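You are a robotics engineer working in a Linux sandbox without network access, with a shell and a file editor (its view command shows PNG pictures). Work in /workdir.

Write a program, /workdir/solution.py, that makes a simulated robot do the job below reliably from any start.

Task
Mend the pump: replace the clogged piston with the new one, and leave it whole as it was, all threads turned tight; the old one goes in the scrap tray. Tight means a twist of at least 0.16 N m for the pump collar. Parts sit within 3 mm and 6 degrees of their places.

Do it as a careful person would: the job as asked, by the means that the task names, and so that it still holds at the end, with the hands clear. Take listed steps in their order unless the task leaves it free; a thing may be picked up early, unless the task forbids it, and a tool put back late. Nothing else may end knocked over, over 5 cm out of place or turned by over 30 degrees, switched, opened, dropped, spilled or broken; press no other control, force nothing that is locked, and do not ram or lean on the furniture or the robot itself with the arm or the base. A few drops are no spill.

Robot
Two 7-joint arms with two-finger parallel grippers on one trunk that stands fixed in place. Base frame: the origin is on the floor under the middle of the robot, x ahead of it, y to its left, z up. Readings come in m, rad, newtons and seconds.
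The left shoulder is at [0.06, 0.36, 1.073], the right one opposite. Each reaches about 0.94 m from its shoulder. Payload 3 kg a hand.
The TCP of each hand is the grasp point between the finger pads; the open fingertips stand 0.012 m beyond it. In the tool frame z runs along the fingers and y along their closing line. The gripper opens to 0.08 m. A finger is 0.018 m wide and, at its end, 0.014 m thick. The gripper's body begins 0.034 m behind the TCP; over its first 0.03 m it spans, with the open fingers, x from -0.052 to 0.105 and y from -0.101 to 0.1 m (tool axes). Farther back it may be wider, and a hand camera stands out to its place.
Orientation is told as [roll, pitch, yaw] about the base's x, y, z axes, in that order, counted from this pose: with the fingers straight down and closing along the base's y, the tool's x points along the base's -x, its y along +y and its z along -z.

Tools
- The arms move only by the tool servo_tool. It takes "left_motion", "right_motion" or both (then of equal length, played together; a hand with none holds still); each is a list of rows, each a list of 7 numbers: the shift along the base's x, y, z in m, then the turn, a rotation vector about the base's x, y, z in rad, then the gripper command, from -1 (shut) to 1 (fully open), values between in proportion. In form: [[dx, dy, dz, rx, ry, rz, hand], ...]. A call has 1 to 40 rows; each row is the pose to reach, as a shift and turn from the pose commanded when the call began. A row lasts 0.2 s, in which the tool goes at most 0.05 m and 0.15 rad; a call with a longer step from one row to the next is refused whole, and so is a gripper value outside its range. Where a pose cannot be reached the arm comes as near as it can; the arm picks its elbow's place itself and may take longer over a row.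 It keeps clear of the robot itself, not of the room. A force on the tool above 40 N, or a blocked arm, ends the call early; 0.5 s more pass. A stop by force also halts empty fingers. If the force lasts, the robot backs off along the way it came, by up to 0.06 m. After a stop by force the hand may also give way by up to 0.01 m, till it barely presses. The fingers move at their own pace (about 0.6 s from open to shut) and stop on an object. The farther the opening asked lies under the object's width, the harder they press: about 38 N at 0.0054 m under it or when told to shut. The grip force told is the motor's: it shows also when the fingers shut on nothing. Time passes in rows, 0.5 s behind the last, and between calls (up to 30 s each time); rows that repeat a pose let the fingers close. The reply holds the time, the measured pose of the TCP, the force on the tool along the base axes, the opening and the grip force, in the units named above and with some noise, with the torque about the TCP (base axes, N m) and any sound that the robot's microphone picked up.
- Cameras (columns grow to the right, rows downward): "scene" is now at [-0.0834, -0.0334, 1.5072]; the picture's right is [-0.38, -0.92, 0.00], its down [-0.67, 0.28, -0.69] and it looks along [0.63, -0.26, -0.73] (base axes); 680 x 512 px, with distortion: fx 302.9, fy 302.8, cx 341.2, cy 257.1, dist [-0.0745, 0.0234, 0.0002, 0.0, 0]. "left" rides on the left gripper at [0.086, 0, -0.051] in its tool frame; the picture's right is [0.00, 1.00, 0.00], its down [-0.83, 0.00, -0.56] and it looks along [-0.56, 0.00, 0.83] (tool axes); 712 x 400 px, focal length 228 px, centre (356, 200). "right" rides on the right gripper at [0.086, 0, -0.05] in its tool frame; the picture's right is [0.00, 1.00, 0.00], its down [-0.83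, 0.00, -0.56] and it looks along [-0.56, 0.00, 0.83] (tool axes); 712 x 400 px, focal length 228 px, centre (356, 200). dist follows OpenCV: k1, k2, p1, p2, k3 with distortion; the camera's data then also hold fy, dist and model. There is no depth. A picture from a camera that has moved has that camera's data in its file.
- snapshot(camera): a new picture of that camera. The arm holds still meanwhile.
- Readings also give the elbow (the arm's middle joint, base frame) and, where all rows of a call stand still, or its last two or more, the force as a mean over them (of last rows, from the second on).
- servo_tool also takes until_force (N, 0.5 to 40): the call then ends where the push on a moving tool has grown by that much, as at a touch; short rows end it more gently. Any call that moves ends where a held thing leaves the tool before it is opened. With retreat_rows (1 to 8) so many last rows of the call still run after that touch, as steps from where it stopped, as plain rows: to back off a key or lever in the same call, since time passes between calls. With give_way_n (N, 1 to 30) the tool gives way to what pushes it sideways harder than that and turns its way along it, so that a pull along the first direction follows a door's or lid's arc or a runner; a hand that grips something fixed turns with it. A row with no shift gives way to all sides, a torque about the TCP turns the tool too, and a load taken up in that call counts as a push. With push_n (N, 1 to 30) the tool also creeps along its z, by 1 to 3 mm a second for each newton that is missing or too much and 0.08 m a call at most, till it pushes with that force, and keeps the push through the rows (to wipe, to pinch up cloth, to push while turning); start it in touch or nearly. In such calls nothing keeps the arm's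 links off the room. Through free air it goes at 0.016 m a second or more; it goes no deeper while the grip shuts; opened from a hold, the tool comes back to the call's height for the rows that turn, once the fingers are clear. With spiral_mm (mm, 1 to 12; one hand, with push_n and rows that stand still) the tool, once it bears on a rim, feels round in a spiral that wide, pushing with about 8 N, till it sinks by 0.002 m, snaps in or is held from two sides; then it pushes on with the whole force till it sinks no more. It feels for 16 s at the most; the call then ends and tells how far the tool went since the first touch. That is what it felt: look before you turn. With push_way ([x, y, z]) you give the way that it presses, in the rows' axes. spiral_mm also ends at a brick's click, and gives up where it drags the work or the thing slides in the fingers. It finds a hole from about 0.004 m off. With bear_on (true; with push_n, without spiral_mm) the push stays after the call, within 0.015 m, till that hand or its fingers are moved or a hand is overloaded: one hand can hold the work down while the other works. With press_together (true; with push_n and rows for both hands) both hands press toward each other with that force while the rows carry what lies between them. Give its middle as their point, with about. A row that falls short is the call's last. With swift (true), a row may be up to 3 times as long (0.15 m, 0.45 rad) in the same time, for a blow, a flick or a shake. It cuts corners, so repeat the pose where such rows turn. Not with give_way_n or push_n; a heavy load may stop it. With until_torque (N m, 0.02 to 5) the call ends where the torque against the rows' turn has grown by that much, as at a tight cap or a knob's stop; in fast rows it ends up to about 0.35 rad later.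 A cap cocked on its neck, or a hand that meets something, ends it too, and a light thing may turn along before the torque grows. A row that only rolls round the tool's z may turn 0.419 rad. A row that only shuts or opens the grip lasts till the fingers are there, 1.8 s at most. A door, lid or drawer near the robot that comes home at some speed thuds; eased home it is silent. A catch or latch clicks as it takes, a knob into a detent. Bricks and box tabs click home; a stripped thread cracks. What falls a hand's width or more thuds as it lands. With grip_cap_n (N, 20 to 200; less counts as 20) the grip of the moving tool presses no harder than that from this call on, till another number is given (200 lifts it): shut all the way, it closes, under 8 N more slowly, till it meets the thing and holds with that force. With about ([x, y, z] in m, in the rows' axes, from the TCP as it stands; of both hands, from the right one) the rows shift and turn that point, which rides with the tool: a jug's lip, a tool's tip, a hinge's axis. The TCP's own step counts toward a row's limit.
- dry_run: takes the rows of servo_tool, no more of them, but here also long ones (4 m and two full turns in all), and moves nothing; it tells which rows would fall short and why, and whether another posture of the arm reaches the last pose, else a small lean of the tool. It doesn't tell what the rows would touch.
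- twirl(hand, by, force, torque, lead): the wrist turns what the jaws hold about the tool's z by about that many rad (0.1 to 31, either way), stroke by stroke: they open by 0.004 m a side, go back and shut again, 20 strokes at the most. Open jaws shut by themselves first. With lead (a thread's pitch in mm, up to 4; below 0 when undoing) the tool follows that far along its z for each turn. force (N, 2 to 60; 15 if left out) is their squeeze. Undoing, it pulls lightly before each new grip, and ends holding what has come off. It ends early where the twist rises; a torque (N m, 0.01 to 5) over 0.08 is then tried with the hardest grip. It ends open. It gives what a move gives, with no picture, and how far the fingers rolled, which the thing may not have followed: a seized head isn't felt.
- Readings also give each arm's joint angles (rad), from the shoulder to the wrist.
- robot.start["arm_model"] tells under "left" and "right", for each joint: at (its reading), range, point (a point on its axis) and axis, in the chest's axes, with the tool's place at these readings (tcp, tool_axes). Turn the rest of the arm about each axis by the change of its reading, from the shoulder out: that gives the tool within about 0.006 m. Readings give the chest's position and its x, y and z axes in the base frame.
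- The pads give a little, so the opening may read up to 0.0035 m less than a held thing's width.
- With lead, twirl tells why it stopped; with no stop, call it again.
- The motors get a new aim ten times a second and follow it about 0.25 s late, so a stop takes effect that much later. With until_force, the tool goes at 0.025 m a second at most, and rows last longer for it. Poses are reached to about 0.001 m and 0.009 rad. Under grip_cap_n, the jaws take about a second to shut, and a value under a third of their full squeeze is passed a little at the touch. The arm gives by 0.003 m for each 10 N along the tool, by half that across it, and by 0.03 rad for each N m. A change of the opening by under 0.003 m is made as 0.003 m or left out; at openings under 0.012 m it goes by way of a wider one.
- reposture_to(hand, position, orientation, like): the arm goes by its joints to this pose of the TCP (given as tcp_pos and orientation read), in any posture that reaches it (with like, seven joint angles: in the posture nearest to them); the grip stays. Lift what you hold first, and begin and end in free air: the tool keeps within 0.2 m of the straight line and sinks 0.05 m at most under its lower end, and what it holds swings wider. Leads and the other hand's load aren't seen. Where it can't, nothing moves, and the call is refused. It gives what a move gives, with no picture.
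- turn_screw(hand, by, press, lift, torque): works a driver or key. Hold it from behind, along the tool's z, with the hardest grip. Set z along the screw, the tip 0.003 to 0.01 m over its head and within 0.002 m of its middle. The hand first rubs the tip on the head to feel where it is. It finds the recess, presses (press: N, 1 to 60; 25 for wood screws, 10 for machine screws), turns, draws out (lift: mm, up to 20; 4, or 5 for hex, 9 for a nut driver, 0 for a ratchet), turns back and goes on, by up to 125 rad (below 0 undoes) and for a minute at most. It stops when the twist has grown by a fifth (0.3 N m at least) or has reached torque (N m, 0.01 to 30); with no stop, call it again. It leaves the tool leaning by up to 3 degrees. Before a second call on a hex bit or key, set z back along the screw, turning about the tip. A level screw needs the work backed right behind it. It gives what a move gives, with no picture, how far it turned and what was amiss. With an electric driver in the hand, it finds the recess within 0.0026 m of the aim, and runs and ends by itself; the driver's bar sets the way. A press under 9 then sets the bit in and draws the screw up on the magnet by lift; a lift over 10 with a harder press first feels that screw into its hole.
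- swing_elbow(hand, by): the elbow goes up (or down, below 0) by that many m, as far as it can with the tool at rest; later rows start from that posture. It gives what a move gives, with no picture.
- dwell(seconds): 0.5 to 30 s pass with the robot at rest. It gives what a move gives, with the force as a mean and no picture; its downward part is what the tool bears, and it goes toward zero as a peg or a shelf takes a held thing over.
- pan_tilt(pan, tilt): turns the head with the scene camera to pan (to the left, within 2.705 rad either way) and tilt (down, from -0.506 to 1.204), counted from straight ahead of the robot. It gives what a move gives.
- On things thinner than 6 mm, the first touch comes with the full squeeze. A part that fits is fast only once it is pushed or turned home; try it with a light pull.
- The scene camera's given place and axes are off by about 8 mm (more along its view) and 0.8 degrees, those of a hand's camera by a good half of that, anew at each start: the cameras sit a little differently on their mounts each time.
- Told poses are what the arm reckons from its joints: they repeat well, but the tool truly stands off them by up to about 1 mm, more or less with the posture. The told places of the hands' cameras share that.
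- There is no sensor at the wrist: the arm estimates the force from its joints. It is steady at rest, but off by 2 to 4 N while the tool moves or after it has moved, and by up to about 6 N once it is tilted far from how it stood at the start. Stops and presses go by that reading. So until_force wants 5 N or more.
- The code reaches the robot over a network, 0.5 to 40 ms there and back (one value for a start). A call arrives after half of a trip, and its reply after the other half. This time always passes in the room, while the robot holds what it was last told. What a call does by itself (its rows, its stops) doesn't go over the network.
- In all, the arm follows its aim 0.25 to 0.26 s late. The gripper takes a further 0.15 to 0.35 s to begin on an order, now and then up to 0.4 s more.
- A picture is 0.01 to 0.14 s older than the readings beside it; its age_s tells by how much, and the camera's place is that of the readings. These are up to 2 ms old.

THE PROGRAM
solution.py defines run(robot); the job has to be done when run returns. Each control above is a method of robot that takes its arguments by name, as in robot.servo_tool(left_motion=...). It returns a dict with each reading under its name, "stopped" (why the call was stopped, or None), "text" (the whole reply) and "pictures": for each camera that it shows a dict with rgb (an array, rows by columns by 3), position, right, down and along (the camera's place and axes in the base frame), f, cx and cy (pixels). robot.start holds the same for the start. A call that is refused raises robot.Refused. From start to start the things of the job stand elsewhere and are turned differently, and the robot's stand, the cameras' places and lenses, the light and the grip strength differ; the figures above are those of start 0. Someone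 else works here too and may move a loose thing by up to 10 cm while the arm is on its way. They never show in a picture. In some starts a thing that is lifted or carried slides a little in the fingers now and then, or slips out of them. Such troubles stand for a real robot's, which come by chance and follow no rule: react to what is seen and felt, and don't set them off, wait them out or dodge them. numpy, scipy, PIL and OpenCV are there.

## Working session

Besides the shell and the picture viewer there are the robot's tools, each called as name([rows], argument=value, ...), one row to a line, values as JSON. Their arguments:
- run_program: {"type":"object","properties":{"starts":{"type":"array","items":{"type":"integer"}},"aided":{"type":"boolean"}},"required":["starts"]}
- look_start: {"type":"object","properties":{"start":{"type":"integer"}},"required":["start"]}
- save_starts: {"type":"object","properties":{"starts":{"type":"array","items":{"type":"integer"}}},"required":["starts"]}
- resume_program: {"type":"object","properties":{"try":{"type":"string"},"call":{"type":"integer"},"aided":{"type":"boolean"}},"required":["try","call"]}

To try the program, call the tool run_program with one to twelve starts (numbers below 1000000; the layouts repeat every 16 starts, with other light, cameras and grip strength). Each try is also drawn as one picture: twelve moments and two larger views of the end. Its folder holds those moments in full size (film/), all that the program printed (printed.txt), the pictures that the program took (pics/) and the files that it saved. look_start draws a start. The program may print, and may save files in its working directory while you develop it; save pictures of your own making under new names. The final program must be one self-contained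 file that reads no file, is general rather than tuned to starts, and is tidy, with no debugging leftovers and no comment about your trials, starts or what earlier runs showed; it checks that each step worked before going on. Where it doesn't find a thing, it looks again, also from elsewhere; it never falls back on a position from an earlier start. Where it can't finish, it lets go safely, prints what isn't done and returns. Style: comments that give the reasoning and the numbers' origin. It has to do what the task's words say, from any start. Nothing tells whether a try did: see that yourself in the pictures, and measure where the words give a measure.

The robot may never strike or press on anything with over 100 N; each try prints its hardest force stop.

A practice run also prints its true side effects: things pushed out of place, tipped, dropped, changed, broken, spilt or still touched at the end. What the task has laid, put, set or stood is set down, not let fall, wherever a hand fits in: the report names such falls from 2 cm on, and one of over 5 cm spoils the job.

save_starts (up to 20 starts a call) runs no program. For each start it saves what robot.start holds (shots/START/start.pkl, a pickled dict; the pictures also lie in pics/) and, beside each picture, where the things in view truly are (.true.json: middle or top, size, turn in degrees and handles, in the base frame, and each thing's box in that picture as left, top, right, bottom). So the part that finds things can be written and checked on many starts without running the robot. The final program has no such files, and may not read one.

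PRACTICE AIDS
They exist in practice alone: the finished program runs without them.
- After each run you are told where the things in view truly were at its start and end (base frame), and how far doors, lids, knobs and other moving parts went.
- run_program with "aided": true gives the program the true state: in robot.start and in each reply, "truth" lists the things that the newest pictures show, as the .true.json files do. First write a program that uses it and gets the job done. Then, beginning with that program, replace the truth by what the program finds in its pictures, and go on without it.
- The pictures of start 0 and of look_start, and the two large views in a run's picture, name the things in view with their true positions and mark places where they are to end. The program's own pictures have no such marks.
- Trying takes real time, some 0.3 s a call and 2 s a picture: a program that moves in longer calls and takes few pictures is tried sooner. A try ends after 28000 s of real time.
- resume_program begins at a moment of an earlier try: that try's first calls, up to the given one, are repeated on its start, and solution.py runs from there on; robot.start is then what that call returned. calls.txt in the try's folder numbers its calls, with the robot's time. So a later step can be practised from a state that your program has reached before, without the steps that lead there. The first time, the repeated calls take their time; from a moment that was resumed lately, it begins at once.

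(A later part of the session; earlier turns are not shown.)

```bash
cd /workdir; ls; wc -l src/*.py; ls runs | tail -20; cat build.sh
```

```text
ba.py
build.sh
d0.pkl
ds.py
dv.py
e1.py
e2.py
e2base.py
e3.py
ed.py
harness.py
lib.py
m1.py
m2.py
mont.py
notes.py
pics
rp.py
runs
shots
solution.py
src
src_v1
src_v2
start0
t1.py
t10.py
t11.py
t12.py
t13.py
t14.py
t15.py
t16.py
t17.py
t18.py
t19.py
t2.py
t20.py
t21.py
t3.py
t4.py
t5.py
t6.py
t7.py
t8.py
t9.py
v
vt.py
x_diag.py
x_reach.py
x_scan.py
x_servo.py
  148 src/a_geom.py
  106 src/a_things.py
  334 src/b_vision.py
  166 src/c_motion.py
  251 src/d_scene.py
  237 src/e_hand.py
  227 src/f_job.py
 1469 total
019_start22
019_start23
019_start25
019_start27
019_start29
019_start30
019_start31
020_start23
021_start25
022_start23
023_start32
023_start33
023_start34
023_start35
023_start36
023_start38
023_start40
023_start41
023_start42
023_start44
#!/bin/bash
# dev build: sources + harness (+ optional fault file)
cat src/a_geom.py src/a_things.py src/b_vision.py src/c_motion.py src/d_scene.py src/e_hand.py src/f_job.py harness.py $1 > solution.py
python3 -c "import ast;ast.parse(open('solution.py').read())" && python3 -m pyflakes solution.py 2>/dev/null
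```

```bash
cd /workdir; cat src/a_geom.py src/a_things.py src/b_vision.py
```

```text
from collections import namedtuple
from functools import lru_cache
from itertools import product

import cv2
import numpy as np
from scipy import ndimage
from scipy.spatial.transform import Rotation

# ----------------------------------------------------------------------------
# Geometry. A pose is a 4x4 matrix; lengths are in m, angles in rad.
# ----------------------------------------------------------------------------
X, Y, Z = np.eye(3)


def pose(place=(0, 0, 0), turn=(0, 0, 0)):
    """Pose from a position and a rotation (vector or matrix)."""
    turn = np.asarray(turn, float)
    T = np.eye(4)
    T[:3, :3] = turn if turn.ndim == 2 else cv2.Rodrigues(turn)[0]
    T[:3, 3] = place
    return T


def spin(turn):
    return pose(turn=turn)


def apply(T, points):
    return np.asarray(points) @ T[:3, :3].T + T[:3, 3]


def inverse(T):
    return pose(-T[:3, :3].T @ T[:3, 3], T[:3, :3].T)


def rotvec(T):
    return Rotation.from_matrix(T[:3, :3]).as_rotvec()


def norm(v):
    return np.linalg.norm(v, axis=-1)


def angle(a, b):
    return np.arctan2(norm(np.cross(a, b)), np.dot(a, b))


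def swing(a, b):
    """Rotation vector of the shortest turn that takes direction a to b."""
    axis = np.cross(a, b)
    return angle(a, b) * (axis / norm(axis) if norm(axis) > 1e-9 else X)


def heading(v):
    return np.arctan2(v[1], v[0])


def wrap(a):
    return (a + np.pi) % (2 * np.pi) - np.pi


def nudged(T, shift=(0, 0, 0), turn=(0, 0, 0)):
    """T shifted along, and turned about its own origin round, the base axes."""
    return pose(T[:3, 3] + shift, spin(turn)[:3, :3] @ T[:3, :3])


def raised(T, by):
    return nudged(T, by * Z)


def grid(*axes):
    return np.stack(np.meshgrid(*axes, indexing="ij"), -1).reshape(-1, len(axes))


class Solid(namedtuple("Solid", "round T half colour")):
    """A cylinder along its own z (round) or a box, with its half sizes."""

    def placed(self, T):
        return self._replace(T=T @ self.T)

    def entry(self, origin, rays):
        """How far along each ray the solid begins; infinite for a miss."""
        o, d = apply(inverse(self.T), origin), rays @ self.T[:3, :3] + 1e-12
        a, b = (-self.half - o) / d, (self.half - o) / d
        near, far = np.minimum(a, b).max(1), np.maximum(a, b).min(1)
        if self.round:
            dd, od = d[:, 0] ** 2 + d[:, 1] ** 2, d[:, :2] @ o[:2]
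            square = od ** 2 - dd * (o[:2] @ o[:2] - self.half[0] ** 2)
            root = np.sqrt(np.maximum(square, 0))
            near, far = np.maximum(near, (-od - root) / dd), np.minimum(far, (-od + root) / dd)
        return np.where((near < far) & (near > 0), near, np.inf)

    def distance(self, points):
        """Distance of points from the surface, negative inside."""
        q = np.abs(apply(inverse(self.T), points))
        if self.round:
            q = np.stack([np.hypot(q[..., 0], q[..., 1]), q[..., 2]], -1) - self.half[1:]
        else:
            q = q - self.half
        return norm(np.maximum(q, 0)) + np.minimum(q.max(-1), 0)

    def skin(self, step):
        """Points all over the surface."""
        points = grid(*[np.linspace(-h, h, int(2 * h / step) + 2) for h in self.half])
        if self.round:
            points[:, :2] *= self.half[0] / np.maximum(norm(points[:, :2]), self.half[0])[:, None]
        points = apply(self.T, points)
        return points[self.distance(points) > -1e-6]

    def edges(self, eye, step):
        """Points and tangents on all lines that can form the outline seen from eye."""
        points, tangents = [], []

        def line(middle, k):
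            n = max(2, int(2 * self.half[k] / step))
            along = ((np.arange(n) + 0.5) / n * 2 - 1) * self.half[k]
            points.append(middle + np.outer(along, np.eye(3)[k]))
            tangents.append(np.tile(np.eye(3)[k], (n, 1)))

        if self.round:
            r, _, h = self.half
            a = np.linspace(0, 2 * np.pi, max(8, int(2 * np.pi * r / step)), endpoint=False)
            for z in (-h, h):
                points.append(np.stack([r * np.cos(a), r * np.sin(a), z + 0 * a], 1))
                tangents.append(np.stack([-np.sin(a), np.cos(a), 0 * a], 1))
            e = apply(inverse(self.T), eye)
            if norm(e[:2]) > r:
                for a in heading(e) + np.array([-1, 1]) * np.arccos(r / norm(e[:2])):
                    line(r * np.array([np.cos(a), np.sin(a), 0]), 2)
        else:
            for k in range(3):
                for signs in ((0, 1, 1), (0, 1, -1), (0, -1, 1), (0, -1, -1)):
                    line(np.roll(signs, k) * self.half, k)
        return apply(self.T, np.vstack(points)), np.vstack(tangents) @ self.T[:3, :3].T


def rod(a, b, radius, colour=None):
    """Cylinder between two points, all in mm; a bare number is a height on the z axis."""
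    a, b = (np.array(p if np.ndim(p) else (0, 0, p)) / 1000 for p in (a, b))
    half = np.array([radius / 1000, radius / 1000, norm(b - a) / 2])
    return Solid(True, pose((a + b) / 2, swing(Z, b - a)), half, colour)


def block(low, high, colour=None):
    """Box between two corners in mm."""
    low, high = np.array(low) / 1000, np.array(high) / 1000
    return Solid(False, pose((low + high) / 2), np.abs(high - low) / 2, colour)


# ----------------------------------------------------------------------------
# The things of the job and the hand. Sizes (mm) are the parts' own, measured
# from close pictures; each thing's origin is the middle of its underside.
# ----------------------------------------------------------------------------
def freedom(shift, turn, axes=np.eye(4)):
    """How far a pose may be off (one sigma), along and about the given axes."""
    return np.kron(np.eye(2), axes[:3, :3]) * np.r_[np.ones(3) * shift, np.ones(3) * turn]


class Thing:
    """A rigid thing: solids in its own frame, and its pose T while that is known.

    The first solid is the one that it is looked for by. rests are the ways it
    can lie on a flat top, each as (lean of its axis, turn about that axis).
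    hole is the height of the face that has a hole in its middle.
    """

    def __init__(self, name, solids, rests=((0, 0),), hole=None, T=None):
        self.name, self.solids, self.rests, self.hole, self.T = name, solids, rests, hole, T
        self.skin = np.vstack([s.skin(0.006) for s in solids])

    def placed(self, T=None):
        return [s.placed(self.T if T is None else T) for s in self.solids]

    def middle(self):
        return apply(self.T, self.skin.mean(0))

    def resting(self, place, way, rest=(0, 0)):
        """Its pose when it rests on a top with its middle over place, turned by way."""
        turn = spin(way * Z) @ spin(rest[0] * Y) @ spin(rest[1] * Z)
        x, y, _ = apply(turn, self.solids[-1].T[2, 3] / 2 * Z)
        return nudged(turn, place - (x, y, apply(turn, self.skin)[:, 2].min()))

    def leeway(self, shift, turn):
        """Freedom of a resting thing: along and round on the top, hardly up or over."""
        tipped = 0.005 if abs(self.T[2, 2]) > 0.999 else 0.08
        return freedom((shift, shift, 0.0005 + 0.03 * tipped), (tipped, tipped, turn))


class Part(Thing):
    """A part of the pump, taken across its axis at one of holds (heights on the axis, the best first).

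    seat is the height of its underside over the table in the whole pump.
    """

    def __init__(self, name, solids, rests, hole, holds, seat):
        super().__init__(name, solids, rests, hole)
        self.holds, self.seat = holds, seat
        self.core = [s for s in solids if norm(s.T[:2, 3]) < 1e-6]  # the cylinders on its axis
        self.round = len(self.core) == len(solids)

    def spins(self, T):
        """Poses that look the same as T; of a lying part, only those with the y axis about level."""
        if not self.round:
            return [T]
        if abs(T[2, 2]) > 0.9:
            return [T @ spin(a * Z) for a in np.arange(24) * np.pi / 12]
        return [T @ spin((heading(T[2]) + a + b) * Z) for a in (0, np.pi) for b in (0, -0.08, 0.08, -0.16, 0.16)]


def piston(name, foot, stem):
    solids = [rod(0, 15, 15.1, foot), rod(15, 73, 7.1, stem), rod(73, 83.8, 5, stem), rod(83.8, 85, 3.8, stem)]
    # Lying, it rests on foot and tip, so its axis dips by 6 degrees.
    return Part(name, solids, ((0, 0), (1.68, 0)), None, (0.06, 0.045, 0.03, 0.0075), 0.058)


def collar():
    solids = [rod(0, 17, 26.3, "dark"), rod(17, 20, 26.7, "dark")]
    return Part("collar", solids, ((0, 0), (np.pi, 0), (np.pi / 2, 0)), 0.0185, (0.018, 0.010, 0.003), 0.0835)


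def head():
    """The spout points along x; with the head on its side, the spout's end touches the table too."""
    solids = [rod(0, 20.8, 16.1, "white"), rod((10, 0, 17), (47, 0, 17), 4.5, "white"),
              rod((46, 0, 17), (52.2, 0, 8), 4.5, "white"), rod(20.8, 24, 13.6, "white")]
    rests = (0, 0), (np.pi, 0), (np.pi / 2, 1.33), (np.pi / 2, -1.33)
    return Part("head", solids, rests, 0, (0.0155, 0.008, 0.001), 0.132)


HOLDER = [block((-60.7, -40.5, 0), (60.7, 40.5, 6), "navy"), block((-82.6, -12.3, 0), (82.6, 12.3, 1.5), "navy"),
          block((21, -20.3, 6), (41.6, 20.3, 59.5), "navy"), block((-41.6, -20.3, 6), (-21, 20.3, 59.5), "navy"),
          rod(32, 87, 20.4, "white"), rod(87, 97.5, 22.2, "white"), rod(97.5, 98.5, 16)]
TRAY = [block((-82, -56, 0), (82, 56, 4), "red"),
        block((-85, -60, 4), (85, -54, 28), "red"), block((-85, 54, 4), (85, 60, 28), "red"),
        block((-85, -54, 4), (-79, 54, 28), "red"), block((79, -54, 4), (85, 54, 28), "red")]
CUP = [rod(2, 11, 20, "brass"), block((-30, -26, 0), (30, 26, 2), "brass")]

# In m from here on. Heights over the table of the barrel's rim, the piston's tip and the tray's floor:
RIM, TIP, TRAY_FLOOR = 0.1005, 0.143, 0.004
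PISTON_LENGTH, HEAD_HEIGHT, COLLAR_HEIGHT, COLLAR_WIDTH = 0.085, 0.024, 0.020, 0.053
PITCH = 0.003  # of the collar's right-hand thread, which takes three turns
PALM, FULLY_OPEN = 0.034, 0.08  # from the robot's data sheet
SLIDE = 0.025  # how far a part can slide down between the pads and still be held


def hand_solids(opening):
    """The hand in the tool frame: pads, fingers, palm, back, camera, its bracket, a lug opposite, and wrist."""
    gap = 500 * opening
    pads = [block((-9, s * gap, -3), (9, s * (gap + 15), 12), "dark") for s in (-1, 1)]
    fingers = [rod((0, s * (gap + 14), -3), (0, s * (gap + 31), -40), 10, "white") for s in (-1, 1)]
    camera = block((-13, -15, -22), (13, 15, 4)).placed(pose((0.086, 0, -0.05), -0.59 * Y))
    return pads + fingers + [block((-22, -101, -60), (22, 101, -34)), block((-32, -104, -135), (32, 104, -60)),
                             camera, rod((30, 0, -96), (86, 0, -68), 14), block((-53, -17, -100), (-22, 17, -43)),
                             rod(-100, -260, 52)]


# ----------------------------------------------------------------------------
# Seeing. Things are found by their colours and then measured by laying the
# outline of their model on the edges in the pictures.
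# ----------------------------------------------------------------------------
# Middle and spread of each paint as (log red/green, log blue/green, log
# brightness), after the camera's colour cast and gain have been taken out.
COLOURS = {
    "table": ((0.15, 0.19, -0.05), (0.19, 0.10, 0.55)),
    "navy": ((-0.21, 0.24, -0.85), (0.12, 0.12, 0.50)),
    "blue": ((-0.48, 0.52, -0.55), (0.22, 0.22, 0.70)),
    "pink": ((0.62, 0.33, -0.30), (0.30, 0.16, 0.80)),
    "maroon": ((0.42, 0.12, -0.50), (0.24, 0.12, 0.80)),
    "red": ((1.15, 0.00, -0.80), (0.45, 0.16, 0.80)),
    "brass": ((0.22, -0.50, -0.20), (0.14, 0.25, 0.70)),
    "dark": ((0.02, 0.05, -1.20), (0.14, 0.14, 0.55)),
    "white": ((0.02, 0.00, 0.00), (0.08, 0.08, 0.60)),
}
# Brightness and two colour differences: white on lilac differs mainly in the latter.
CONTRAST = np.array([[0.3, 0.5, 0.2], [1.5, -1.5, 0], [0, -1.5, 1.5]], np.float32)


class View:
    """One picture with its camera. blinds are the robot's own parts in front of it."""

    def __init__(self, picture, grey, mount, blinds):
        rgb, self.f = np.asarray(picture["rgb"], np.uint8), picture["f"]
        self.middle = np.array([picture["cx"], picture["cy"]], float)
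        self.size = np.array(rgb.shape[1::-1])
        self.logs = np.log(cv2.GaussianBlur(rgb.astype(np.float32), (0, 0), 0.7) + 8)
        self.sharp = rgb.astype(np.float32) @ CONTRAST.T
        axes = np.array([picture[k] for k in ("right", "down", "along")], float).T
        self.told = pose(picture["position"], Rotation.from_matrix(axes).as_matrix())
        self.T, self.grey, self.blinds, self.shades = self.told @ mount, grey, blinds, {}

    def own_grey(self):
        """Grey as this camera shows it: the cast of the open fingers, at the picture's brightness."""
        fingers = np.median(self.logs[325:350, np.r_[185:205, 507:527]], (0, 1))
        return fingers - fingers.mean() + np.percentile(self.logs.mean(2), 75)

    @property
    def eye(self):
        return self.T[:3, 3]

    def project(self, points):
        q = apply(inverse(self.T), points)
        return self.middle + self.f * q[..., :2] / np.maximum(q[..., 2:], 1e-4)

    def rays(self, pixels):
        return np.column_stack([(pixels - self.middle) / self.f, np.ones(len(pixels))]) @ self.T[:3, :3].T

    def inside(self, pixels):
        return ((pixels > 2) & (pixels < self.size - 3)).all(-1)

    def shows(self, points, others=()):
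        """Which points are in the picture and hidden neither by the hand nor by others."""
        flat = points.reshape(-1, 3)
        seen = self.inside(self.project(flat))
        for solid in self.blinds + list(others):
            seen &= solid.entry(self.eye, flat - self.eye) > 1
        return seen.reshape(points.shape[:-1])

    def shade(self, colour, slack=1.0):
        """For each pixel, from 0 to 1, how well it matches a paint (with slack, also in shadow)."""
        if (colour, slack) not in self.shades:
            r, g, b = np.moveaxis(self.logs - np.float32(self.grey), -1, 0)
            tone = r - g, b - g, np.maximum((r + g + b) / 3, -1.3)  # darker than the collar is all one
            off = sum(((f - m) / s) ** 2 for f, m, s in zip(tone, *COLOURS[colour]))
            self.shades[colour, slack] = (1 / (1 + (off / slack ** 2) ** 3)).astype(np.float32)
        return self.shades[colour, slack]

    def read(self, image, points):
        """An image's values at the pixels that points fall on."""
        u, v = np.moveaxis(np.clip(self.project(points) + 0.5, 0, self.size - 1).astype(int), -1, 0)
        return image[v, u]


def outline(view, solids, others):
    """The visible outline of solids: points, pixels, outward normals and paints."""
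    points, pixels, normals, owner = [], [], [], []
    for k, solid in enumerate(solids):
        step = 4 * norm(solid.T[:3, 3] - view.eye) / view.f  # a sample every 4 pixels
        P, tangent = solid.edges(view.eye, step)
        uv = view.project(P)
        along = (view.project(P + 0.01 * step * tangent) - uv) * 100
        keep = view.inside(uv) & (norm(along) > 1) & (solid.colour is not None)
        n = along[keep, ::-1] * (1, -1) / norm(along[keep])[:, None]
        n *= np.sign(((uv[keep] - view.project(solid.T[:3, 3])) * n).sum(1))[:, None]
        points.append(P[keep]), pixels.append(uv[keep]), normals.append(n), owner.append(np.full(len(n), k))
    points, pixels, normals, owner = map(np.concatenate, (points, pixels, normals, owner))
    # A line counts where the ray just inside it meets its own solid first and
    # the ray just outside meets another paint.
    everything = solids + others + view.blinds
    paints = np.array([str(s.colour) for s in everything] + [""])
    rays = view.rays(np.vstack([pixels - normals, pixels + 2 * normals]))
    depth = np.array([s.entry(view.eye, rays) for s in everything] + [np.full(len(rays), 1e9)])
    inner, outer = depth.argmin(0).reshape(2, -1)
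    keep = (inner == owner) & (paints[outer] != paints[owner])
    return points[keep], pixels[keep], normals[keep], paints[owner[keep]]


def find_edges(view, pixels, normals, paints, reach):
    """Offset (pixels, outward) and clarity of the best edge across each outline point."""
    steps = np.arange(-reach - 3, reach + 3.1, 0.5)
    grid = (pixels[:, None] + steps[:, None] * normals[:, None]).astype(np.float32)
    side = np.float32(normals[:, None, ::-1] * (1.2, -1.2))

    def profile(image):
        return sum(cv2.remap(image, grid + k * side, None, cv2.INTER_LINEAR) for k in (-1, 0, 1)) / 3

    colours = profile(view.sharp)
    slope = norm(colours[:, 2:] - colours[:, :-2])[:, 3:-3]
    within, beyond = np.zeros((2,) + slope.shape)
    for paint in set(paints):
        these = paints == paint
        within[these] = profile(view.shade(paint, 2.0))[these, :-8]
        beyond[these] = profile(view.shade(paint))[these, 8:]
    # An edge is a peak of the slope with the right paint within it, and best none beyond.
    clarity = np.minimum(slope / 12, 1) * within * (1 - 0.6 * beyond)
    peak = (slope[:, 1:-1] >= slope[:, :-2]) & (slope[:, 1:-1] > slope[:, 2:])
    offsets = steps[5:-5]
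    merit = peak * clarity[:, 1:-1] * np.sqrt(slope[:, 1:-1]) / (1 + (offsets / reach) ** 2)
    i, k = np.arange(len(pixels)), merit.argmax(1)
    a, b, c = slope[i, k], slope[i, k + 1], slope[i, k + 2]
    fine = np.clip((c - a) / np.maximum(2 * (2 * b - a - c), 1e-6), -0.5, 0.5)
    return offsets[k] + 0.5 * fine, clarity[i, k + 1] * peak[i, k]


def fit(free, views, others=(), reaches=(8, 5, 3, 2), mount=None):
    """Move things till their outlines lie on the edges in all views.

    free maps each thing to its freedom. With mount (the camera's freedom on the
    hand) that is solved for too and left in the views.
    """
    things, first, eye = list(free), [t.T for t in free], [v.T for v in views]
    x = np.zeros(6 * len(things) + 6)
    for reach in reaches:
        rows, offsets, weights = [np.zeros((0, len(x)))], [[]], [[]]
        for view in views:
            for k, thing in enumerate(things):
                rest = [s for t in things if t is not thing for s in t.placed()] + list(others)
                P, uv, n, paints = outline(view, thing.placed(), rest)
                if not len(P):
                    continue
                offset, clarity = find_edges(view, uv, n, paints, reach)
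                # m: pixels across the edge for each m that the point moves.
                q = apply(inverse(view.T), P)
                m = np.column_stack([n, -(n * q[:, :2]).sum(1) / q[:, 2]]) * view.f / q[:, 2:]
                J = np.zeros((len(P), len(x)))
                if mount is not None:
                    J[:, -6:] = -np.hstack([m, np.cross(q, m)]) @ mount
                m = m @ view.T[:3, :3].T
                J[:, 6 * k:6 * k + 6] = np.hstack([m, np.cross(P - thing.T[:3, 3], m)]) @ free[thing]
                rows.append(J), offsets.append(offset), weights.append(clarity)
        J, offset, clarity = map(np.concatenate, (rows, offsets, weights))
        step, left = np.zeros(len(x)), offset
        for scale in np.geomspace(reach, max(reach / 4, 0.7), 5):
            w = clarity / (1 + (left / scale) ** 2) ** 2  # stray edges lose their say
            step = np.linalg.solve((J.T * w) @ J + np.eye(len(x)), (J.T * w) @ offset - x)
            left = offset - J @ step
        x += step
        for k, thing in enumerate(things):
            thing.T = nudged(first[k], *(free[thing] @ x[6 * k:6 * k + 6]).reshape(2, 3))
        if mount is not None:
            for view, T in zip(views, eye):
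                view.T = T @ pose(*(mount @ x[-6:]).reshape(2, 3))


def ring(radius, n=8, z=0.0):
    a = np.arange(n) * 2 * np.pi / n
    return np.column_stack([radius * np.cos(a), radius * np.sin(a), np.full(n, z)])


def peaks(places, scores, apart, count):
    """Indices of the best scores whose places are some way apart."""
    scores, found = scores.copy(), []
    while len(found) < count and scores.max() > 0:
        found.append(scores.argmax())
        scores[norm(places - places[found[-1]]) < apart] = 0
    return found


def agreement(views, scores, seen):
    """Mean score over the views that show a place; few views count for less."""
    return (np.array(scores) * seen).sum(0) / (np.sum(seen, 0) + 0.15 * len(views))


def paint_match(views, marks, places, turn, others=()):
    """How well all marks (paint: points) show their paint, for a thing at each of places."""
    scores = [np.prod([view.read(view.shade(paint), places[:, None] + apply(turn, points)).mean(1)
                       for paint, points in marks.items()], 0) ** (1 / len(marks)) for view in views]
    return agreement(views, scores, [view.shows(places, others) for view in views])


def search_pump(views, places):
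    """Rough pose of the holder, at one of places, and its score.

    The leaflet shows drawings of the same pump; only the real one has table all
    round it and stays in one place from view to view.
    """
    marks = {"navy": grid((-0.05, 0.05), (-0.03, 0, 0.03), (0.004,)), "dark": ring(0.021, 6, 0.095),
             "table": np.vstack([grid((-0.075, 0.075), (-0.035, 0.035), (0,)), grid((-0.04, 0.04), (-0.052, 0.052), (0,))])}
    places = places[np.argsort(-paint_match(views, {"dark": marks["dark"]}, places, spin(0 * Z)))[:6000]]
    turns = [spin(a * Z) for a in np.arange(-90, 90, 7.5) * np.pi / 180]
    scores = np.array([paint_match(views, marks, places, turn) for turn in turns])
    k, i = np.unravel_index(scores.argmax(), scores.shape)
    return nudged(turns[k], places[i]), scores.max()


def likeness(thing, views, others):
    """From 0 to 1: the share of its outline that lies on an edge with the right paint within."""
    marks = []
    for view in views:
        _, uv, n, paints = outline(view, thing.placed(), list(others))
        if len(uv):
            offset, clarity = find_edges(view, uv, n, paints, 3)
            u, v = np.clip(uv + (offset[:, None] - 2.5) * n + 0.5, 0, view.size - 1).astype(int).T
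            paint = np.array([view.shade(p, 1.3)[j, i] for p, i, j in zip(paints, u, v)])
            marks += list(paint * np.minimum(clarity / 0.4, 1) * (np.abs(offset) < 1.6))
    return np.sum(marks) / max(len(marks), 25)


def hole_shows(thing, views):
    """How well the collar's hole or the head's socket shows: outlines hardly tell top from bottom.

    Both are dark, but for the hole of an overturned collar, which shows the lit table.
    """
    contrasts = [0]
    for view in views if thing.hole is not None else ():
        points = apply(thing.T, np.vstack([ring(0.002, 4, thing.hole), ring(0.012, 8, thing.hole)]))
        if view.shows(points).all() and (thing.hole > 0 or apply(inverse(thing.T), view.eye)[2] < 0):
            tone = view.read(view.logs, points).mean(1)
            lit = 1 if thing.hole > 0 and thing.T[2, 2] < 0.7 else -1
            contrasts.append(np.clip(lit * (tone[:4].mean() - np.median(tone[4:])), -0.3, 0.6))
    return np.sum(contrasts) / len(views)


def search(thing, views, places, others):
    """Look for a thing resting at one of places on the table. Sets its pose; returns its likeness."""
    key, skin = thing.solids[0], thing.skin
    middle, size = key.T[:3, 3], key.half[:2].max()
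    marks = {}
    for s in thing.solids:
        long = np.eye(3)[s.half.argmax()] * s.half.max()
        points = ring(0.65 * size, 6) if s is key and s.round else np.outer((-0.85, 0, 0.85), long)
        marks[s.colour] = np.vstack([marks.get(s.colour, np.zeros((0, 3))), apply(s.T, points) - middle])
    # First: patches of the right paint and size that stand out from what is round them.
    spots, scores = places + 0.013 * Z, []
    for view in views:
        inner = spots[:, None] + ring(0.7 * key.half[:2].min(), 6)
        tone = view.read(view.logs, inner).mean(1, keepdims=True)
        contrast = np.minimum(norm(view.read(view.logs, spots[:, None] + ring(1.1 * size + 0.012)) - tone) / 0.2, 1)
        scores.append(view.read(view.shade(key.colour), inner).mean(1) * contrast.mean(1) ** 2)
    scores = agreement(views, scores, [view.shows(spots, others) for view in views])
    # Then at each patch: for each way of lying the likeliest heading, laid on the edges.
    found = [(0, None)]
    for i in peaks(places, scores * (scores > 0.4 * scores.max()), 0.025, 4):
        near = places[i] + grid(*[np.linspace(-1, 1, 9) * max(0.01, 0.35 * size)] * 2, (0,))
        for lean, roll in thing.rests:
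            tries = []
            for way in np.arange(0, 2 * np.pi, 0.2):
                turn = spin(way * Z) @ spin(lean * Y) @ spin(roll * Z)
                middles = near + (apply(turn, middle)[2] - apply(turn, skin)[:, 2].min()) * Z
                match = paint_match(views, marks, middles, turn, others)
                # Of the places that match about equally well, the middle one.
                tries.append((match.max(), nudged(turn, middles[match >= 0.97 * match.max()].mean(0)) @ pose(-middle)))
            tries.sort(key=lambda t: -t[0])
            for _, thing.T in tries[:1] if lean in (0, np.pi) else tries[:8:2]:
                fit({thing: thing.leeway(0.006, 0.2)}, views, others, (12, 8, 5, 3))
                if min(s.distance(apply(thing.T, skin)).min() for s in others) < -0.008:
                    continue  # it cannot lie inside something else
                found.append((likeness(thing, views, others), thing.T))
    score, thing.T = max(found, key=lambda f: f[0])
    return score and which_way_up(thing, views, others)


def which_way_up(thing, views, others):
    """Turn a flat-lying collar or head over if that fits the views better. Returns its likeness."""
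    if thing.hole is not None and abs(thing.T[2, 2]) > 0.9:
        found, height = [], thing.skin[:, 2].max()
        for thing.T in thing.T, thing.T @ pose(height * Z, np.pi * X):
            fit({thing: thing.leeway(0.003, 0.1)}, views, others, (5, 3, 2))
            found.append((likeness(thing, views, others) + hole_shows(thing, views), thing.T))
            note("way up", thing.name, likeness(thing, views, others), hole_shows(thing, views), thing.T)
        _, thing.T = max(found, key=lambda f: f[0])
    return likeness(thing, views, others)


def search_leaflet(views, frame):
    """The leaflet that leans beside the pump, as a list of one solid or none.

    Its face is the plane on which all views show the same print.
    """
    face = grid(np.linspace(-0.09, 0.09, 37), np.linspace(0.03, 0.2, 35), (0,))
    prints = [cv2.GaussianBlur(view.logs.mean(2), (0, 0), 1.5) for view in views]

    def plane(way, off, lean):
        return frame @ spin(way * Z) @ pose(off * Y, (np.pi / 2 - lean) * X)

    def sameness(guess):
        points = apply(plane(*guess), face)
        rows = np.array([v.read(p, points) for v, p in zip(views, prints) if v.inside(v.project(points)).mean() > 0.8])
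        if len(rows) < 3:
            return 0
        rows -= rows.mean(1, keepdims=True)
        rows /= norm(rows)[:, None] + 1e-9
        return (norm(rows.sum(0)) ** 2 - len(rows)) / (len(rows) * (len(rows) - 1))

    best = max(grid((0, np.pi), np.arange(0.04, 0.2, 0.008), np.arange(0.2, 0.8, 0.08)), key=sameness)
    for step in (1, 0.5, 0.25):
        best = max(best + step * grid(*[np.arange(-2, 3)] * 3) * (0.03, 0.004, 0.03), key=sameness)
    if sameness(best) < 0.35:
        return []
    # It reaches along its foot to where the table shows again.
    along = np.arange(-0.4, 0.401, 0.01)
    foot = apply(plane(*best), grid(along, (0.03,), (0,)))
    table = agreement(views, [v.read(v.shade("table"), foot) for v in views], [v.shows(foot) for v in views]) > 0.5
    ends = along[table & (along < -0.05)].max(initial=-0.4), along[table & (along > 0.05)].min(initial=0.4)
    return [block((1000 * ends[0], -20, -200), (1000 * ends[1], 330, 0)).placed(plane(*best))]


def map_table(views, frame, others):
    """Places on the table's plane, and how far each lies inside its painted top (outside: below 0)."""
    step, xs, ys = 0.005, np.arange(-0.5, 0.5, 0.005), np.arange(-0.4, 0.4, 0.005)
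    places = apply(frame, grid(xs, ys, (0,)))
    painted = agreement(views, [v.read(v.shade("table"), places) for v in views], [v.shows(places, others) for v in views])
    patches, _ = ndimage.label(ndimage.binary_opening(painted.reshape(len(xs), -1) > 0.3, iterations=2))
    sizes = np.bincount(patches.ravel()) * (np.arange(patches.max() + 1) > 0)
    # The top is convex, so the hull of its large patches also covers stains and what stands on it.
    cells = np.argwhere(sizes[patches] > 0.15 * sizes.max())[:, ::-1].astype(np.int32)
    top = np.pad(cv2.fillConvexPoly(np.zeros(patches.shape, np.uint8), cv2.convexHull(cells), 1), 1) > 0
    inside = ndimage.distance_transform_edt(top) - ndimage.distance_transform_edt(~top)
    return places, step * inside[1:-1, 1:-1].ravel()
```

```bash
cd /workdir; cat src/c_motion.py src/d_scene.py
```

```text
# ----------------------------------------------------------------------------
# Moving. The hand comes to things and leaves them straight up and down, so a
# map of heights is enough to keep it clear of them.
# ----------------------------------------------------------------------------
class Mishap(Exception):
    """A step went wrong in a way that a fresh look and another go may mend."""


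class Stuck(Exception):
    """The job cannot be finished."""


class Relief:
    """The height of the table and the solids on it, each widened by a margin."""
    CELL, CELLS = 0.003, 600

    def __init__(self, centre, solids, margin):
        self.corner = centre[:2] - self.CELL * self.CELLS / 2
        top = np.full((self.CELLS, self.CELLS), centre[2], np.float32)
        for solid in solids:
            extent = np.abs(solid.T[:2, :3]) @ solid.half
            low, high = self.cells(solid.T[:2, 3] + np.outer((-1, 1), extent))
            i, j = grid(*map(np.arange, low, high + 1)).T
            sky = solid.T[:3, 3] + 100 * Z  # far enough for the rays to be upright
            floor = np.column_stack([self.corner + self.CELL * np.column_stack([i, j]), 0 * i])
            top[i, j] = np.maximum(top[i, j], sky[2] * (1 - solid.entry(sky, floor - sky)))
        across = 2 * round(margin / self.CELL) + 1
        self.top = cv2.dilate(top, cv2.getStructuringElement(cv2.MORPH_ELLIPSE, (across, across)))

    def cells(self, points):
        return np.clip((points[:, :2] - self.corner) / self.CELL + 0.5, 0, self.CELLS - 1).astype(int)

    def under(self, points):
        return self.top[tuple(self.cells(points).T)]

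    def clearance(self, points):
        return (points[:, 2] - self.under(points)).min()


DOWN = spin(np.pi * Y)  # the tool at orientation (0, 0, 0)


@lru_cache(None)
def hand_skin(*openings):
    """Points all over the hand, with the fingers at each of openings."""
    fingers = [s.skin(0.007) for opening in openings for s in hand_solids(opening)[:4]]
    *body, wrist = hand_solids(0)[4:]
    return np.vstack(fingers + [s.skin(0.012) for s in body] + [wrist.skin(0.025)])


class Arm:
    """One arm: what it can reach, and moves along paths of tool poses."""
    # From arm_model: the wrist joint lies 0.207 m behind the TCP and 0.088 m off
    # the tool's axis; upper arm and forearm are 0.327 and 0.393 m long.
    WRIST, UPPER, FORE = np.array([-0.088, 0, 0.207]), 0.327, 0.393
    # The last joint's range as the hand's yaw, counted from the arm's own bearing, less 0.15 rad.
    YAWS = -1.92, 3.5
    FOREARM = rod((55, 0, -45), (-190, 0, 160), 70).skin(0.025)

    def __init__(self, robot, side):
        self.robot, self.side, self.reading, self.gap = robot, side, robot.start, FULLY_OPEN
        self.shoulder = np.array([0.06, 0.36 if side == "left" else -0.36, 1.073])

    def read(self, name):
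        return np.array(self.reading[f"{self.side}_{name}"])

    @property
    def tool(self):
        return pose(self.read("tcp_pos"), Rotation.from_euler("xyz", self.read("orientation")).as_matrix()) @ DOWN

    def bearing(self, place):
        return heading(place - self.shoulder)

    def facing(self, place, yaw, lean=0.0):
        """Tool pose at place, with yaw counted from the arm's bearing and the fingers leant outward."""
        return pose(place, self.bearing(place) * Z) @ spin(-lean * Y) @ spin(yaw * Z) @ DOWN

    def split(self, T):
        """A tool pose as position, lean (a rotation vector) and yaw, unwrapped to the last joint's range."""
        lean, middle = swing(-Z, T[:3, 2]), self.bearing(T[:3, 3]) + np.mean(self.YAWS)
        return np.r_[T[:3, 3], lean, middle + wrap(heading((spin(-lean) @ T @ DOWN)[:, 0]) - middle)]

    def wrist(self, T):
        """The wrist joint's frame: x away from the shoulder, z up the tool."""
        return pose(T[:3, 3], swing(-Z, T[:3, 2])) @ spin(self.bearing(T[:3, 3]) * Z) @ pose(self.WRIST)

    def strain(self, T):
        """How awkward a tool pose is with the elbow up; infinite where it is out of reach."""
        wrist = self.wrist(T)
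        span = wrist[:3, 3] - self.shoulder
        length = norm(span)
        if length > 0.716 or norm(span[:2]) < 0.27:  # stretched, or folded against the trunk
            return np.inf
        # The forearm's direction in the wrist's frame; its axis dips 0.21 rad more than the bone.
        bend = np.arccos((length ** 2 + self.FORE ** 2 - self.UPPER ** 2) / (2 * length * self.FORE))
        dip = np.arcsin(-span[2] / length) + bend + 0.21
        ahead, aside, _ = apply(spin(heading(span) * Z) @ spin(dip * Y), X) @ wrist[:3, :3]
        # Past straight, the wrist bends only 0.58 rad more, and hardly sideways.
        if ahead < -0.48 or (ahead < 0.15 and abs(aside) > 0.2):
            return np.inf
        yaw = self.split(T)[6] - self.bearing(T[:3, 3]) - np.arctan2(aside, max(ahead, 0.3))
        if not self.YAWS[0] < yaw < self.YAWS[1]:
            return np.inf
        return angle(T[:3, 2], -Z) ** 2 + 0.02 * abs(yaw - 0.3) + 10 * max(0, length - 0.67)

    def body(self, T, *openings):
        """Points all over hand, wrist and forearm."""
        forearm = pose(self.wrist(T)[:3, 3], self.bearing(T[:3, 3]) * Z)
        return np.vstack([apply(T, hand_skin(*openings)), apply(forearm, self.FOREARM)])

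    def path(self, start, goal, step=0.03):
        """Poses from start to goal; the yaw goes the way round that the last joint allows."""
        a, b = self.split(start), self.split(goal)
        n = int(max(norm((b - a)[:3]) / step, (norm((b - a)[3:6]) + abs(b - a)[6]) / 0.13)) + 1
        return [pose(s[:3], s[3:6]) @ spin(s[6] * Z) @ DOWN for s in np.linspace(a, b, n + 1)]

    def rows(self, start, poses):
        """Rows that lead from start through poses, with the turns unwrapped."""
        rows, turn = [], np.zeros(3)
        for T in poses:
            short = rotvec(T @ inverse(start))
            turn = min(short, short * (1 - 2 * np.pi / max(norm(short), 1e-9)), key=lambda t: norm(t - turn))
            rows.append([*map(float, T[:3, 3] - start[:3, 3]), *map(float, turn), 2 * self.gap / FULLY_OPEN - 1])
        return rows

    def reaches(self, goal):
        """Whether the robot itself says that it gets from here to goal."""
        start = self.tool
        rows = self.rows(start, self.path(start, goal)[::-3][::-1])
        return "fall short" not in self.robot.dry_run(**{f"{self.side}_motion": rows})["text"]

    def heed(self, reply):
        """Take in a reply. True if the call ended at the touch or twist asked for."""
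        self.reading, stop = reply, reply["stopped"]
        if stop and "asked" not in stop:
            raise Mishap(stop)
        return bool(stop)

    def play(self, rows, **options):
        return self.heed(self.robot.servo_tool(**{f"{self.side}_motion": rows}, **options))

    def move(self, goal, step=0.03, **options):
        """Go to goal, step m a row. True if it stopped on the way, as options asked."""
        if norm(goal[:3, 3] - self.tool[:3, 3]) + 0.1 * norm(rotvec(goal @ inverse(self.tool))) < 0.0004:
            return False
        path = self.path(self.tool, goal, step)
        for k in range(0, len(path) - 1, 22):  # less than half a turn in a call
            rows = self.rows(path[k], path[k + 1:k + 23])
            if self.play(rows + rows[-1:], **options):
                return True
        return False

    def shift(self, by=(0, 0, 0), roll=0.0, step=0.03, pace=0.4, **options):
        """Shift and turn about the upright from the pose last commanded, which holds under a load."""
        n = int(max(norm(np.array(by)) / step, abs(roll) / pace)) + 1
        rows = np.linspace(0, np.r_[by, 0, 0, roll], n + 1)[1:].tolist()
        return self.play([row + [2 * self.gap / FULLY_OPEN - 1] for row in rows], **options)

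    def fingers(self, gap):
        """Open or shut the fingers; returns the opening that they come to."""
        if gap != self.gap:
            self.gap = min(gap, FULLY_OPEN)
            self.shift()
        return float(self.read("opening"))


# ----------------------------------------------------------------------------
# What is known of the table, and the looking that keeps it up to date. All is
# seen with the right hand's camera, whose place is known best to the hand.
# ----------------------------------------------------------------------------
class Scene:
    # Views from all round a place, as (yaw, lean) of the tool.
    ROUND = (-0.8, 0), (0.4, 0.35), (1.57, 0), (3.0, 0.25)
    # Least likeness: of a thing where it was expected, and of one found by searching.
    THERE, FOUND = 0.45, 0.67

    def __init__(self, robot, arm):
        self.robot, self.arm = robot, arm
        self.holder, self.tray, self.cup = Thing("holder", HOLDER), Thing("scrap tray", TRAY), Thing("cup", CUP)
        self.head, self.collar = head(), collar()
        self.old, self.new = piston("clogged piston", "pink", "maroon"), piston("new piston", "blue", "white")
        self.loose = [self.tray, self.new, self.old, self.collar, self.head]
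        self.leaflet, self.grey, self.mount = [], None, np.eye(4)
        self.held = self.grip = None  # the part in the fingers, and the tool's pose in its frame
        self.spout = None  # the head's pose in the whole pump
        self.places = self.room = None  # see map_table

    @property
    def foot(self):
        """The point of the table under the barrel."""
        return self.holder.T[:3, 3]

    def seat(self, part):
        return self.spout if part is self.head else raised(self.holder.T, part.seat)

    def on_pump(self, part):
        if part.T is None:
            return False
        off = part.T[:3, 3] - self.foot
        return norm(off[:2]) < 0.015 and off[2] > 0.04 and part.T[2, 2] > 0.9

    def shut_in(self, thing):
        """A piston under the collar hardly shows, and cannot get out either."""
        return thing in (self.old, self.new) and self.on_pump(thing) and self.on_pump(self.collar)

    def in_tray(self, part):
        return (np.abs(apply(inverse(self.tray.T), part.middle())) < (0.079, 0.054, 0.05)).all()

    def solids(self, *but):
        things = [t for t in [self.holder, self.cup] + self.loose if t.T is not None]
        return self.leaflet + [s for t in things if t is not self.held and t not in but for s in t.placed()]

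    def lack(self, poses):
        """How much higher the tool must be at poses to clear everything by 12 mm, and its load by SLIDE."""
        relief, opening = Relief(self.foot, self.solids(), 0.012), round(float(self.arm.read("opening")), 2)
        clear = min(relief.clearance(self.arm.body(T, opening)) for T in poses) - 0.012
        if self.held:
            clear = min(clear, *(relief.clearance(apply(T @ inverse(self.grip), self.held.skin)) - SLIDE for T in poses))
        return max(0, -clear)

    def travel(self, goal):
        """Go to goal: up, across no higher than need be, and down."""
        start = self.arm.tool
        level = max(start[2, 3], goal[2, 3])
        path = self.arm.path(raised(start, level - start[2, 3]), raised(goal, level - goal[2, 3]), 0.015)
        lack = self.lack(path)
        for T in raised(path[0], lack), raised(path[-1], lack), goal:
            self.arm.move(T)

    def look(self):
        blinds = [s.placed(self.arm.tool) for s in hand_solids(float(self.arm.read("opening")))[:5]]
        return View(self.robot.snapshot(camera="right")["pictures"]["right"], self.grey, self.mount, blinds)

    def look_at(self, place, distance, yaw, lean=0.0):
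        """A view with the fingers pointing at place, leant as reach demands and raised over what is in the way."""
        for lean in sorted(np.arange(-0.5, 0.9, 0.05), key=lambda other: abs(other - lean)):
            T = self.arm.facing(place, yaw, lean) @ pose(-distance * Z)
            T = raised(T, self.lack([T]))
            if self.arm.strain(T) < np.inf:
                self.travel(T)
                break
        return self.look()

    def survey(self, place):
        """Views from all round, from 0.32 m up: that is over the leaflet."""
        if not self.held:
            self.arm.fingers(FULLY_OPEN)
        return [self.look_at(place, 0.32 / np.cos(lean), yaw, lean) for yaw, lean in self.ROUND]

    def balance(self, views):
        self.grey = np.median([view.own_grey() for view in views], 0)
        for view in views:
            view.grey, view.shades = self.grey, {}

    def find_pump(self):
        """Find the pump from high up, then measure it and the camera's mounting together."""
        arm, views = self.arm, []
        arm.shift(max(0, 1.2 - arm.tool[2, 3]) * Z)
        for stands in ((0.5, -0.45), (0.55, -0.2), (0.48, 0.02)), ((0.55, -0.65), (0.35, -0.3), (0.62, -0.3)):
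            for x, y in stands:
                arm.move(arm.facing(np.array([x, y, 1.2]), 0))
                views.append(self.look())
            self.balance(views)
            # Anywhere in the right arm's reach, on a top of a table's usual height.
            places = grid(np.arange(0.35, 0.95, 0.008), np.arange(-0.75, 0.35, 0.008), np.arange(0.70, 0.79, 0.02))
            self.holder.T, score = search_pump(views, places)
            note("overview", score, self.holder.T)
            if score > 0.3 and self.measure_pump():
                return
        raise Stuck("the pump is not to be seen")

    def measure_pump(self):
        views = self.survey(self.foot)
        self.balance(views)
        near = np.arange(-0.032, 0.033, 0.004)
        rough, _ = search_pump(views, self.foot + grid(near, near, near[::2]))
        stack = [s.placed(pose(part.seat * Z)) for part in (self.old, self.collar, self.head) for s in part.core]
        pump = Thing("pump", HOLDER + stack, T=rough)

        def settle(height):
            for view in views:
                view.T = view.told
            leeway = freedom((0.01, 0.01, height), (0, 0, 0.1))
            fit({pump: leeway}, views, (), (16, 12, 8, 5, 3, 2, 2), freedom(0.006, 0.008))
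            self.holder.T, self.mount = pump.T, inverse(views[0].told) @ views[0].T
            for part in self.old, self.collar:
                part.T = self.seat(part)

        settle(0.01)
        note("pump", likeness(pump, views, []), pump.T)
        if likeness(pump, views, []) < self.THERE:
            return False
        self.leaflet = search_leaflet(views, pump.T)
        views += [self.look_at(self.foot + 0.1 * Z, 0.1, yaw, lean) for yaw, lean in ((3.0, 0.25), (1.57, 0), (0, 0.25))]
        settle(0.01)

        def spout_match(T):
            self.head.T = T
            fit({self.head: freedom(0.0005, (0, 0, 0.15))}, views[4:], self.solids(self.head), (8, 4, 2))
            return likeness(self.head, views, self.solids(self.head)), self.head.T

        tries = [spout_match(pump.T @ pose(self.head.seat * Z, a * Z)) for a in np.arange(0, 2 * np.pi, 0.3)]
        _, self.head.T = max(tries, key=lambda t: t[0])
        # Pictures from above can hardly tell a higher table from a camera that sits lower on the hand.
        pump.T = raised(pump.T, self.feel_head())
        settle(0)
        score, self.spout = spout_match(pose(self.foot + self.head.seat * Z, self.head.T[:3, :3]))
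        note("pump", likeness(pump, views, []), pump.T, "head", score, self.spout, "mount", self.mount)
        self.leaflet = search_leaflet(views[:4], pump.T)
        self.places, self.room = map_table(views[:4], pump.T, self.solids())
        if search(self.cup, views[:4], self.free_places(), self.solids()) < self.THERE:
            self.cup.T = None
        self.find_things(views[:4])
        return True

    def feel_head(self):
        """Lay the palm on the head, with the fingers beside the spout. Returns how much higher it is than thought."""
        arm = self.arm
        tool = min((self.head.T @ pose((HEAD_HEIGHT - PALM) * Z, a * Z) @ DOWN for a in (0, np.pi)), key=arm.strain)
        self.travel(raised(tool, 0.05))
        arm.move(raised(tool, 0.012), 0.01)
        touched = arm.move(raised(tool, -0.012), 0.002, until_force=5)
        off = arm.tool[2, 3] - tool[2, 3]
        note("palm", 1000 * off)
        arm.shift(0.05 * Z)
        if not touched or abs(off) > 0.008:
            raise Mishap("the pump's head is not felt where it was seen")
        return off

    def free_places(self):
        """Where a thing may lie: on the table up to its taped edge, in the tray or on the holder's plate."""
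        places = self.places[self.room > -0.045]
        heights = Relief(self.foot, self.solids(), 0.006).under(places)
        return np.column_stack([places[:, :2], heights])[heights < self.foot[2] + 0.008]

    def check(self, thing, views):
        """Measure a thing anew near where it should be. If it is not there, its place is forgotten."""
        others, leeway = self.solids(thing), thing.leeway(0.006, 0.2)
        if self.on_pump(thing):  # a piston stands flat in the barrel; collar and head may sit high and aslant
            piston = thing in (self.old, self.new)
            leeway = freedom(0.0005, 0) if piston else freedom((0.001, 0.001, 0.004), (0.06, 0.06, 0.15))
        before = thing.T
        fit({thing: leeway}, views, others, (12, 8, 5, 3, 2))
        note("check", thing.name, likeness(thing, views, others), thing.T, "moved", 1000 * (thing.T - before)[:3, 3])
        if likeness(thing, views, others) < self.THERE:
            thing.T = None
        return thing.T is not None

    def find(self, thing, views):
        """Search views for a thing. Anything but a clear upright find is looked at closely."""
        places = self.free_places()
        for _ in range(3):
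            others = self.solids(thing)
            found = [(search(thing, views, places, others), thing.T)]
            if thing is not self.tray:  # it may have fallen back on to the pump
                thing.T = raised(self.seat(thing), 2.5 * PITCH * (thing is self.collar))
                if not self.shut_in(thing) and self.check(thing, views):
                    found.append((likeness(thing, views, others), thing.T))
            score, thing.T = max(found, key=lambda f: f[0])
            note("find", thing.name, score, thing.T)
            if score < 0.3:
                break
            upright = thing.T[2, 2] > 0.999 and not self.on_pump(thing)
            if score > (0.6 if thing is self.tray else 0.75) and upright:
                return
            place = thing.middle()
            close = [self.look_at(place, 0.1, yaw, 0.2) for yaw in (3.0, 1.4, -0.2)]
            if self.check(thing, close) and which_way_up(thing, close, others) > self.FOUND:
                return
            places = places[norm(places[:, :2] - place[:2]) > 0.03]
        thing.T = None

    def find_things(self, views=None):
        """Bring all loose things up to date; for a lost one, look from further along the table too."""
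        for along in 0, -0.2, 0.15:
            views = views or self.survey(apply(self.holder.T, along * X))
            for thing in self.loose:
                if along == 0 and thing.T is not None and thing is not self.held and not self.shut_in(thing):
                    self.check(thing, views)
            for thing in self.loose:
                if thing.T is None:
                    self.find(thing, views)
            lost, views = [thing.name for thing in self.loose if thing.T is None], None
            if not lost:
                return
        raise Stuck(f"the {lost[0]} is not to be found")

    def check_held(self):
        """Measure how the held part sits in the fingers. Returns how far it has slid."""
        part, tool, view, others = self.held, self.arm.tool, self.look(), self.solids()
        load = Thing(part.name, part.placed(inverse(self.grip)))

        def guess(slide, pivot, leeway):
            load.T = nudged(tool, -slide * Z, pivot * tool[:3, 1])
            fit({load: leeway}, [view], others, (20, 12, 8, 6, 4, 3, 2))
            return likeness(load, [view], others), load.T

        # One picture judges distance less well than the part's place was known when it was taken. So
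        # it counts as having slid straight down, unless a pivot between the pads fits clearly better.
        slides = np.linspace(0, SLIDE, 4)
        sunk = [guess(slide, 0, freedom((0.0003, 0.0003, 0.004), 0.003)) for slide in slides]
        score, T = max(sunk, key=lambda t: t[0])
        T = raised(tool, T[2, 3] - tool[2, 3])
        leeway = freedom((0.004, 0.001, 0.004), (0.02, 0.15, 0.02), tool)
        free = [guess(slide, pivot, leeway) for slide in slides[:3] for pivot in (0, -0.25, 0.25, -0.55, 0.55)]
        best, off = max(free, key=lambda t: t[0])
        note("held", part.name, score, 1000 * (T - tool)[2, 3], "free", best, 1000 * (inverse(tool) @ off)[:3, 3], np.degrees(rotvec(inverse(tool) @ off)))
        if best > score + 0.15:
            off = inverse(tool) @ off
            score, T = best, tool @ pose(off[:3, 3] * (1, 0, 1), rotvec(off) * Y)
        if score < 0.3:
            raise Mishap(f"the {part.name} does not show in the fingers")
        before, part.T = tool @ inverse(self.grip), T @ inverse(self.grip)
        self.grip = inverse(part.T) @ tool
        return norm(apply(part.T, part.skin) - apply(before, part.skin)).max()
```

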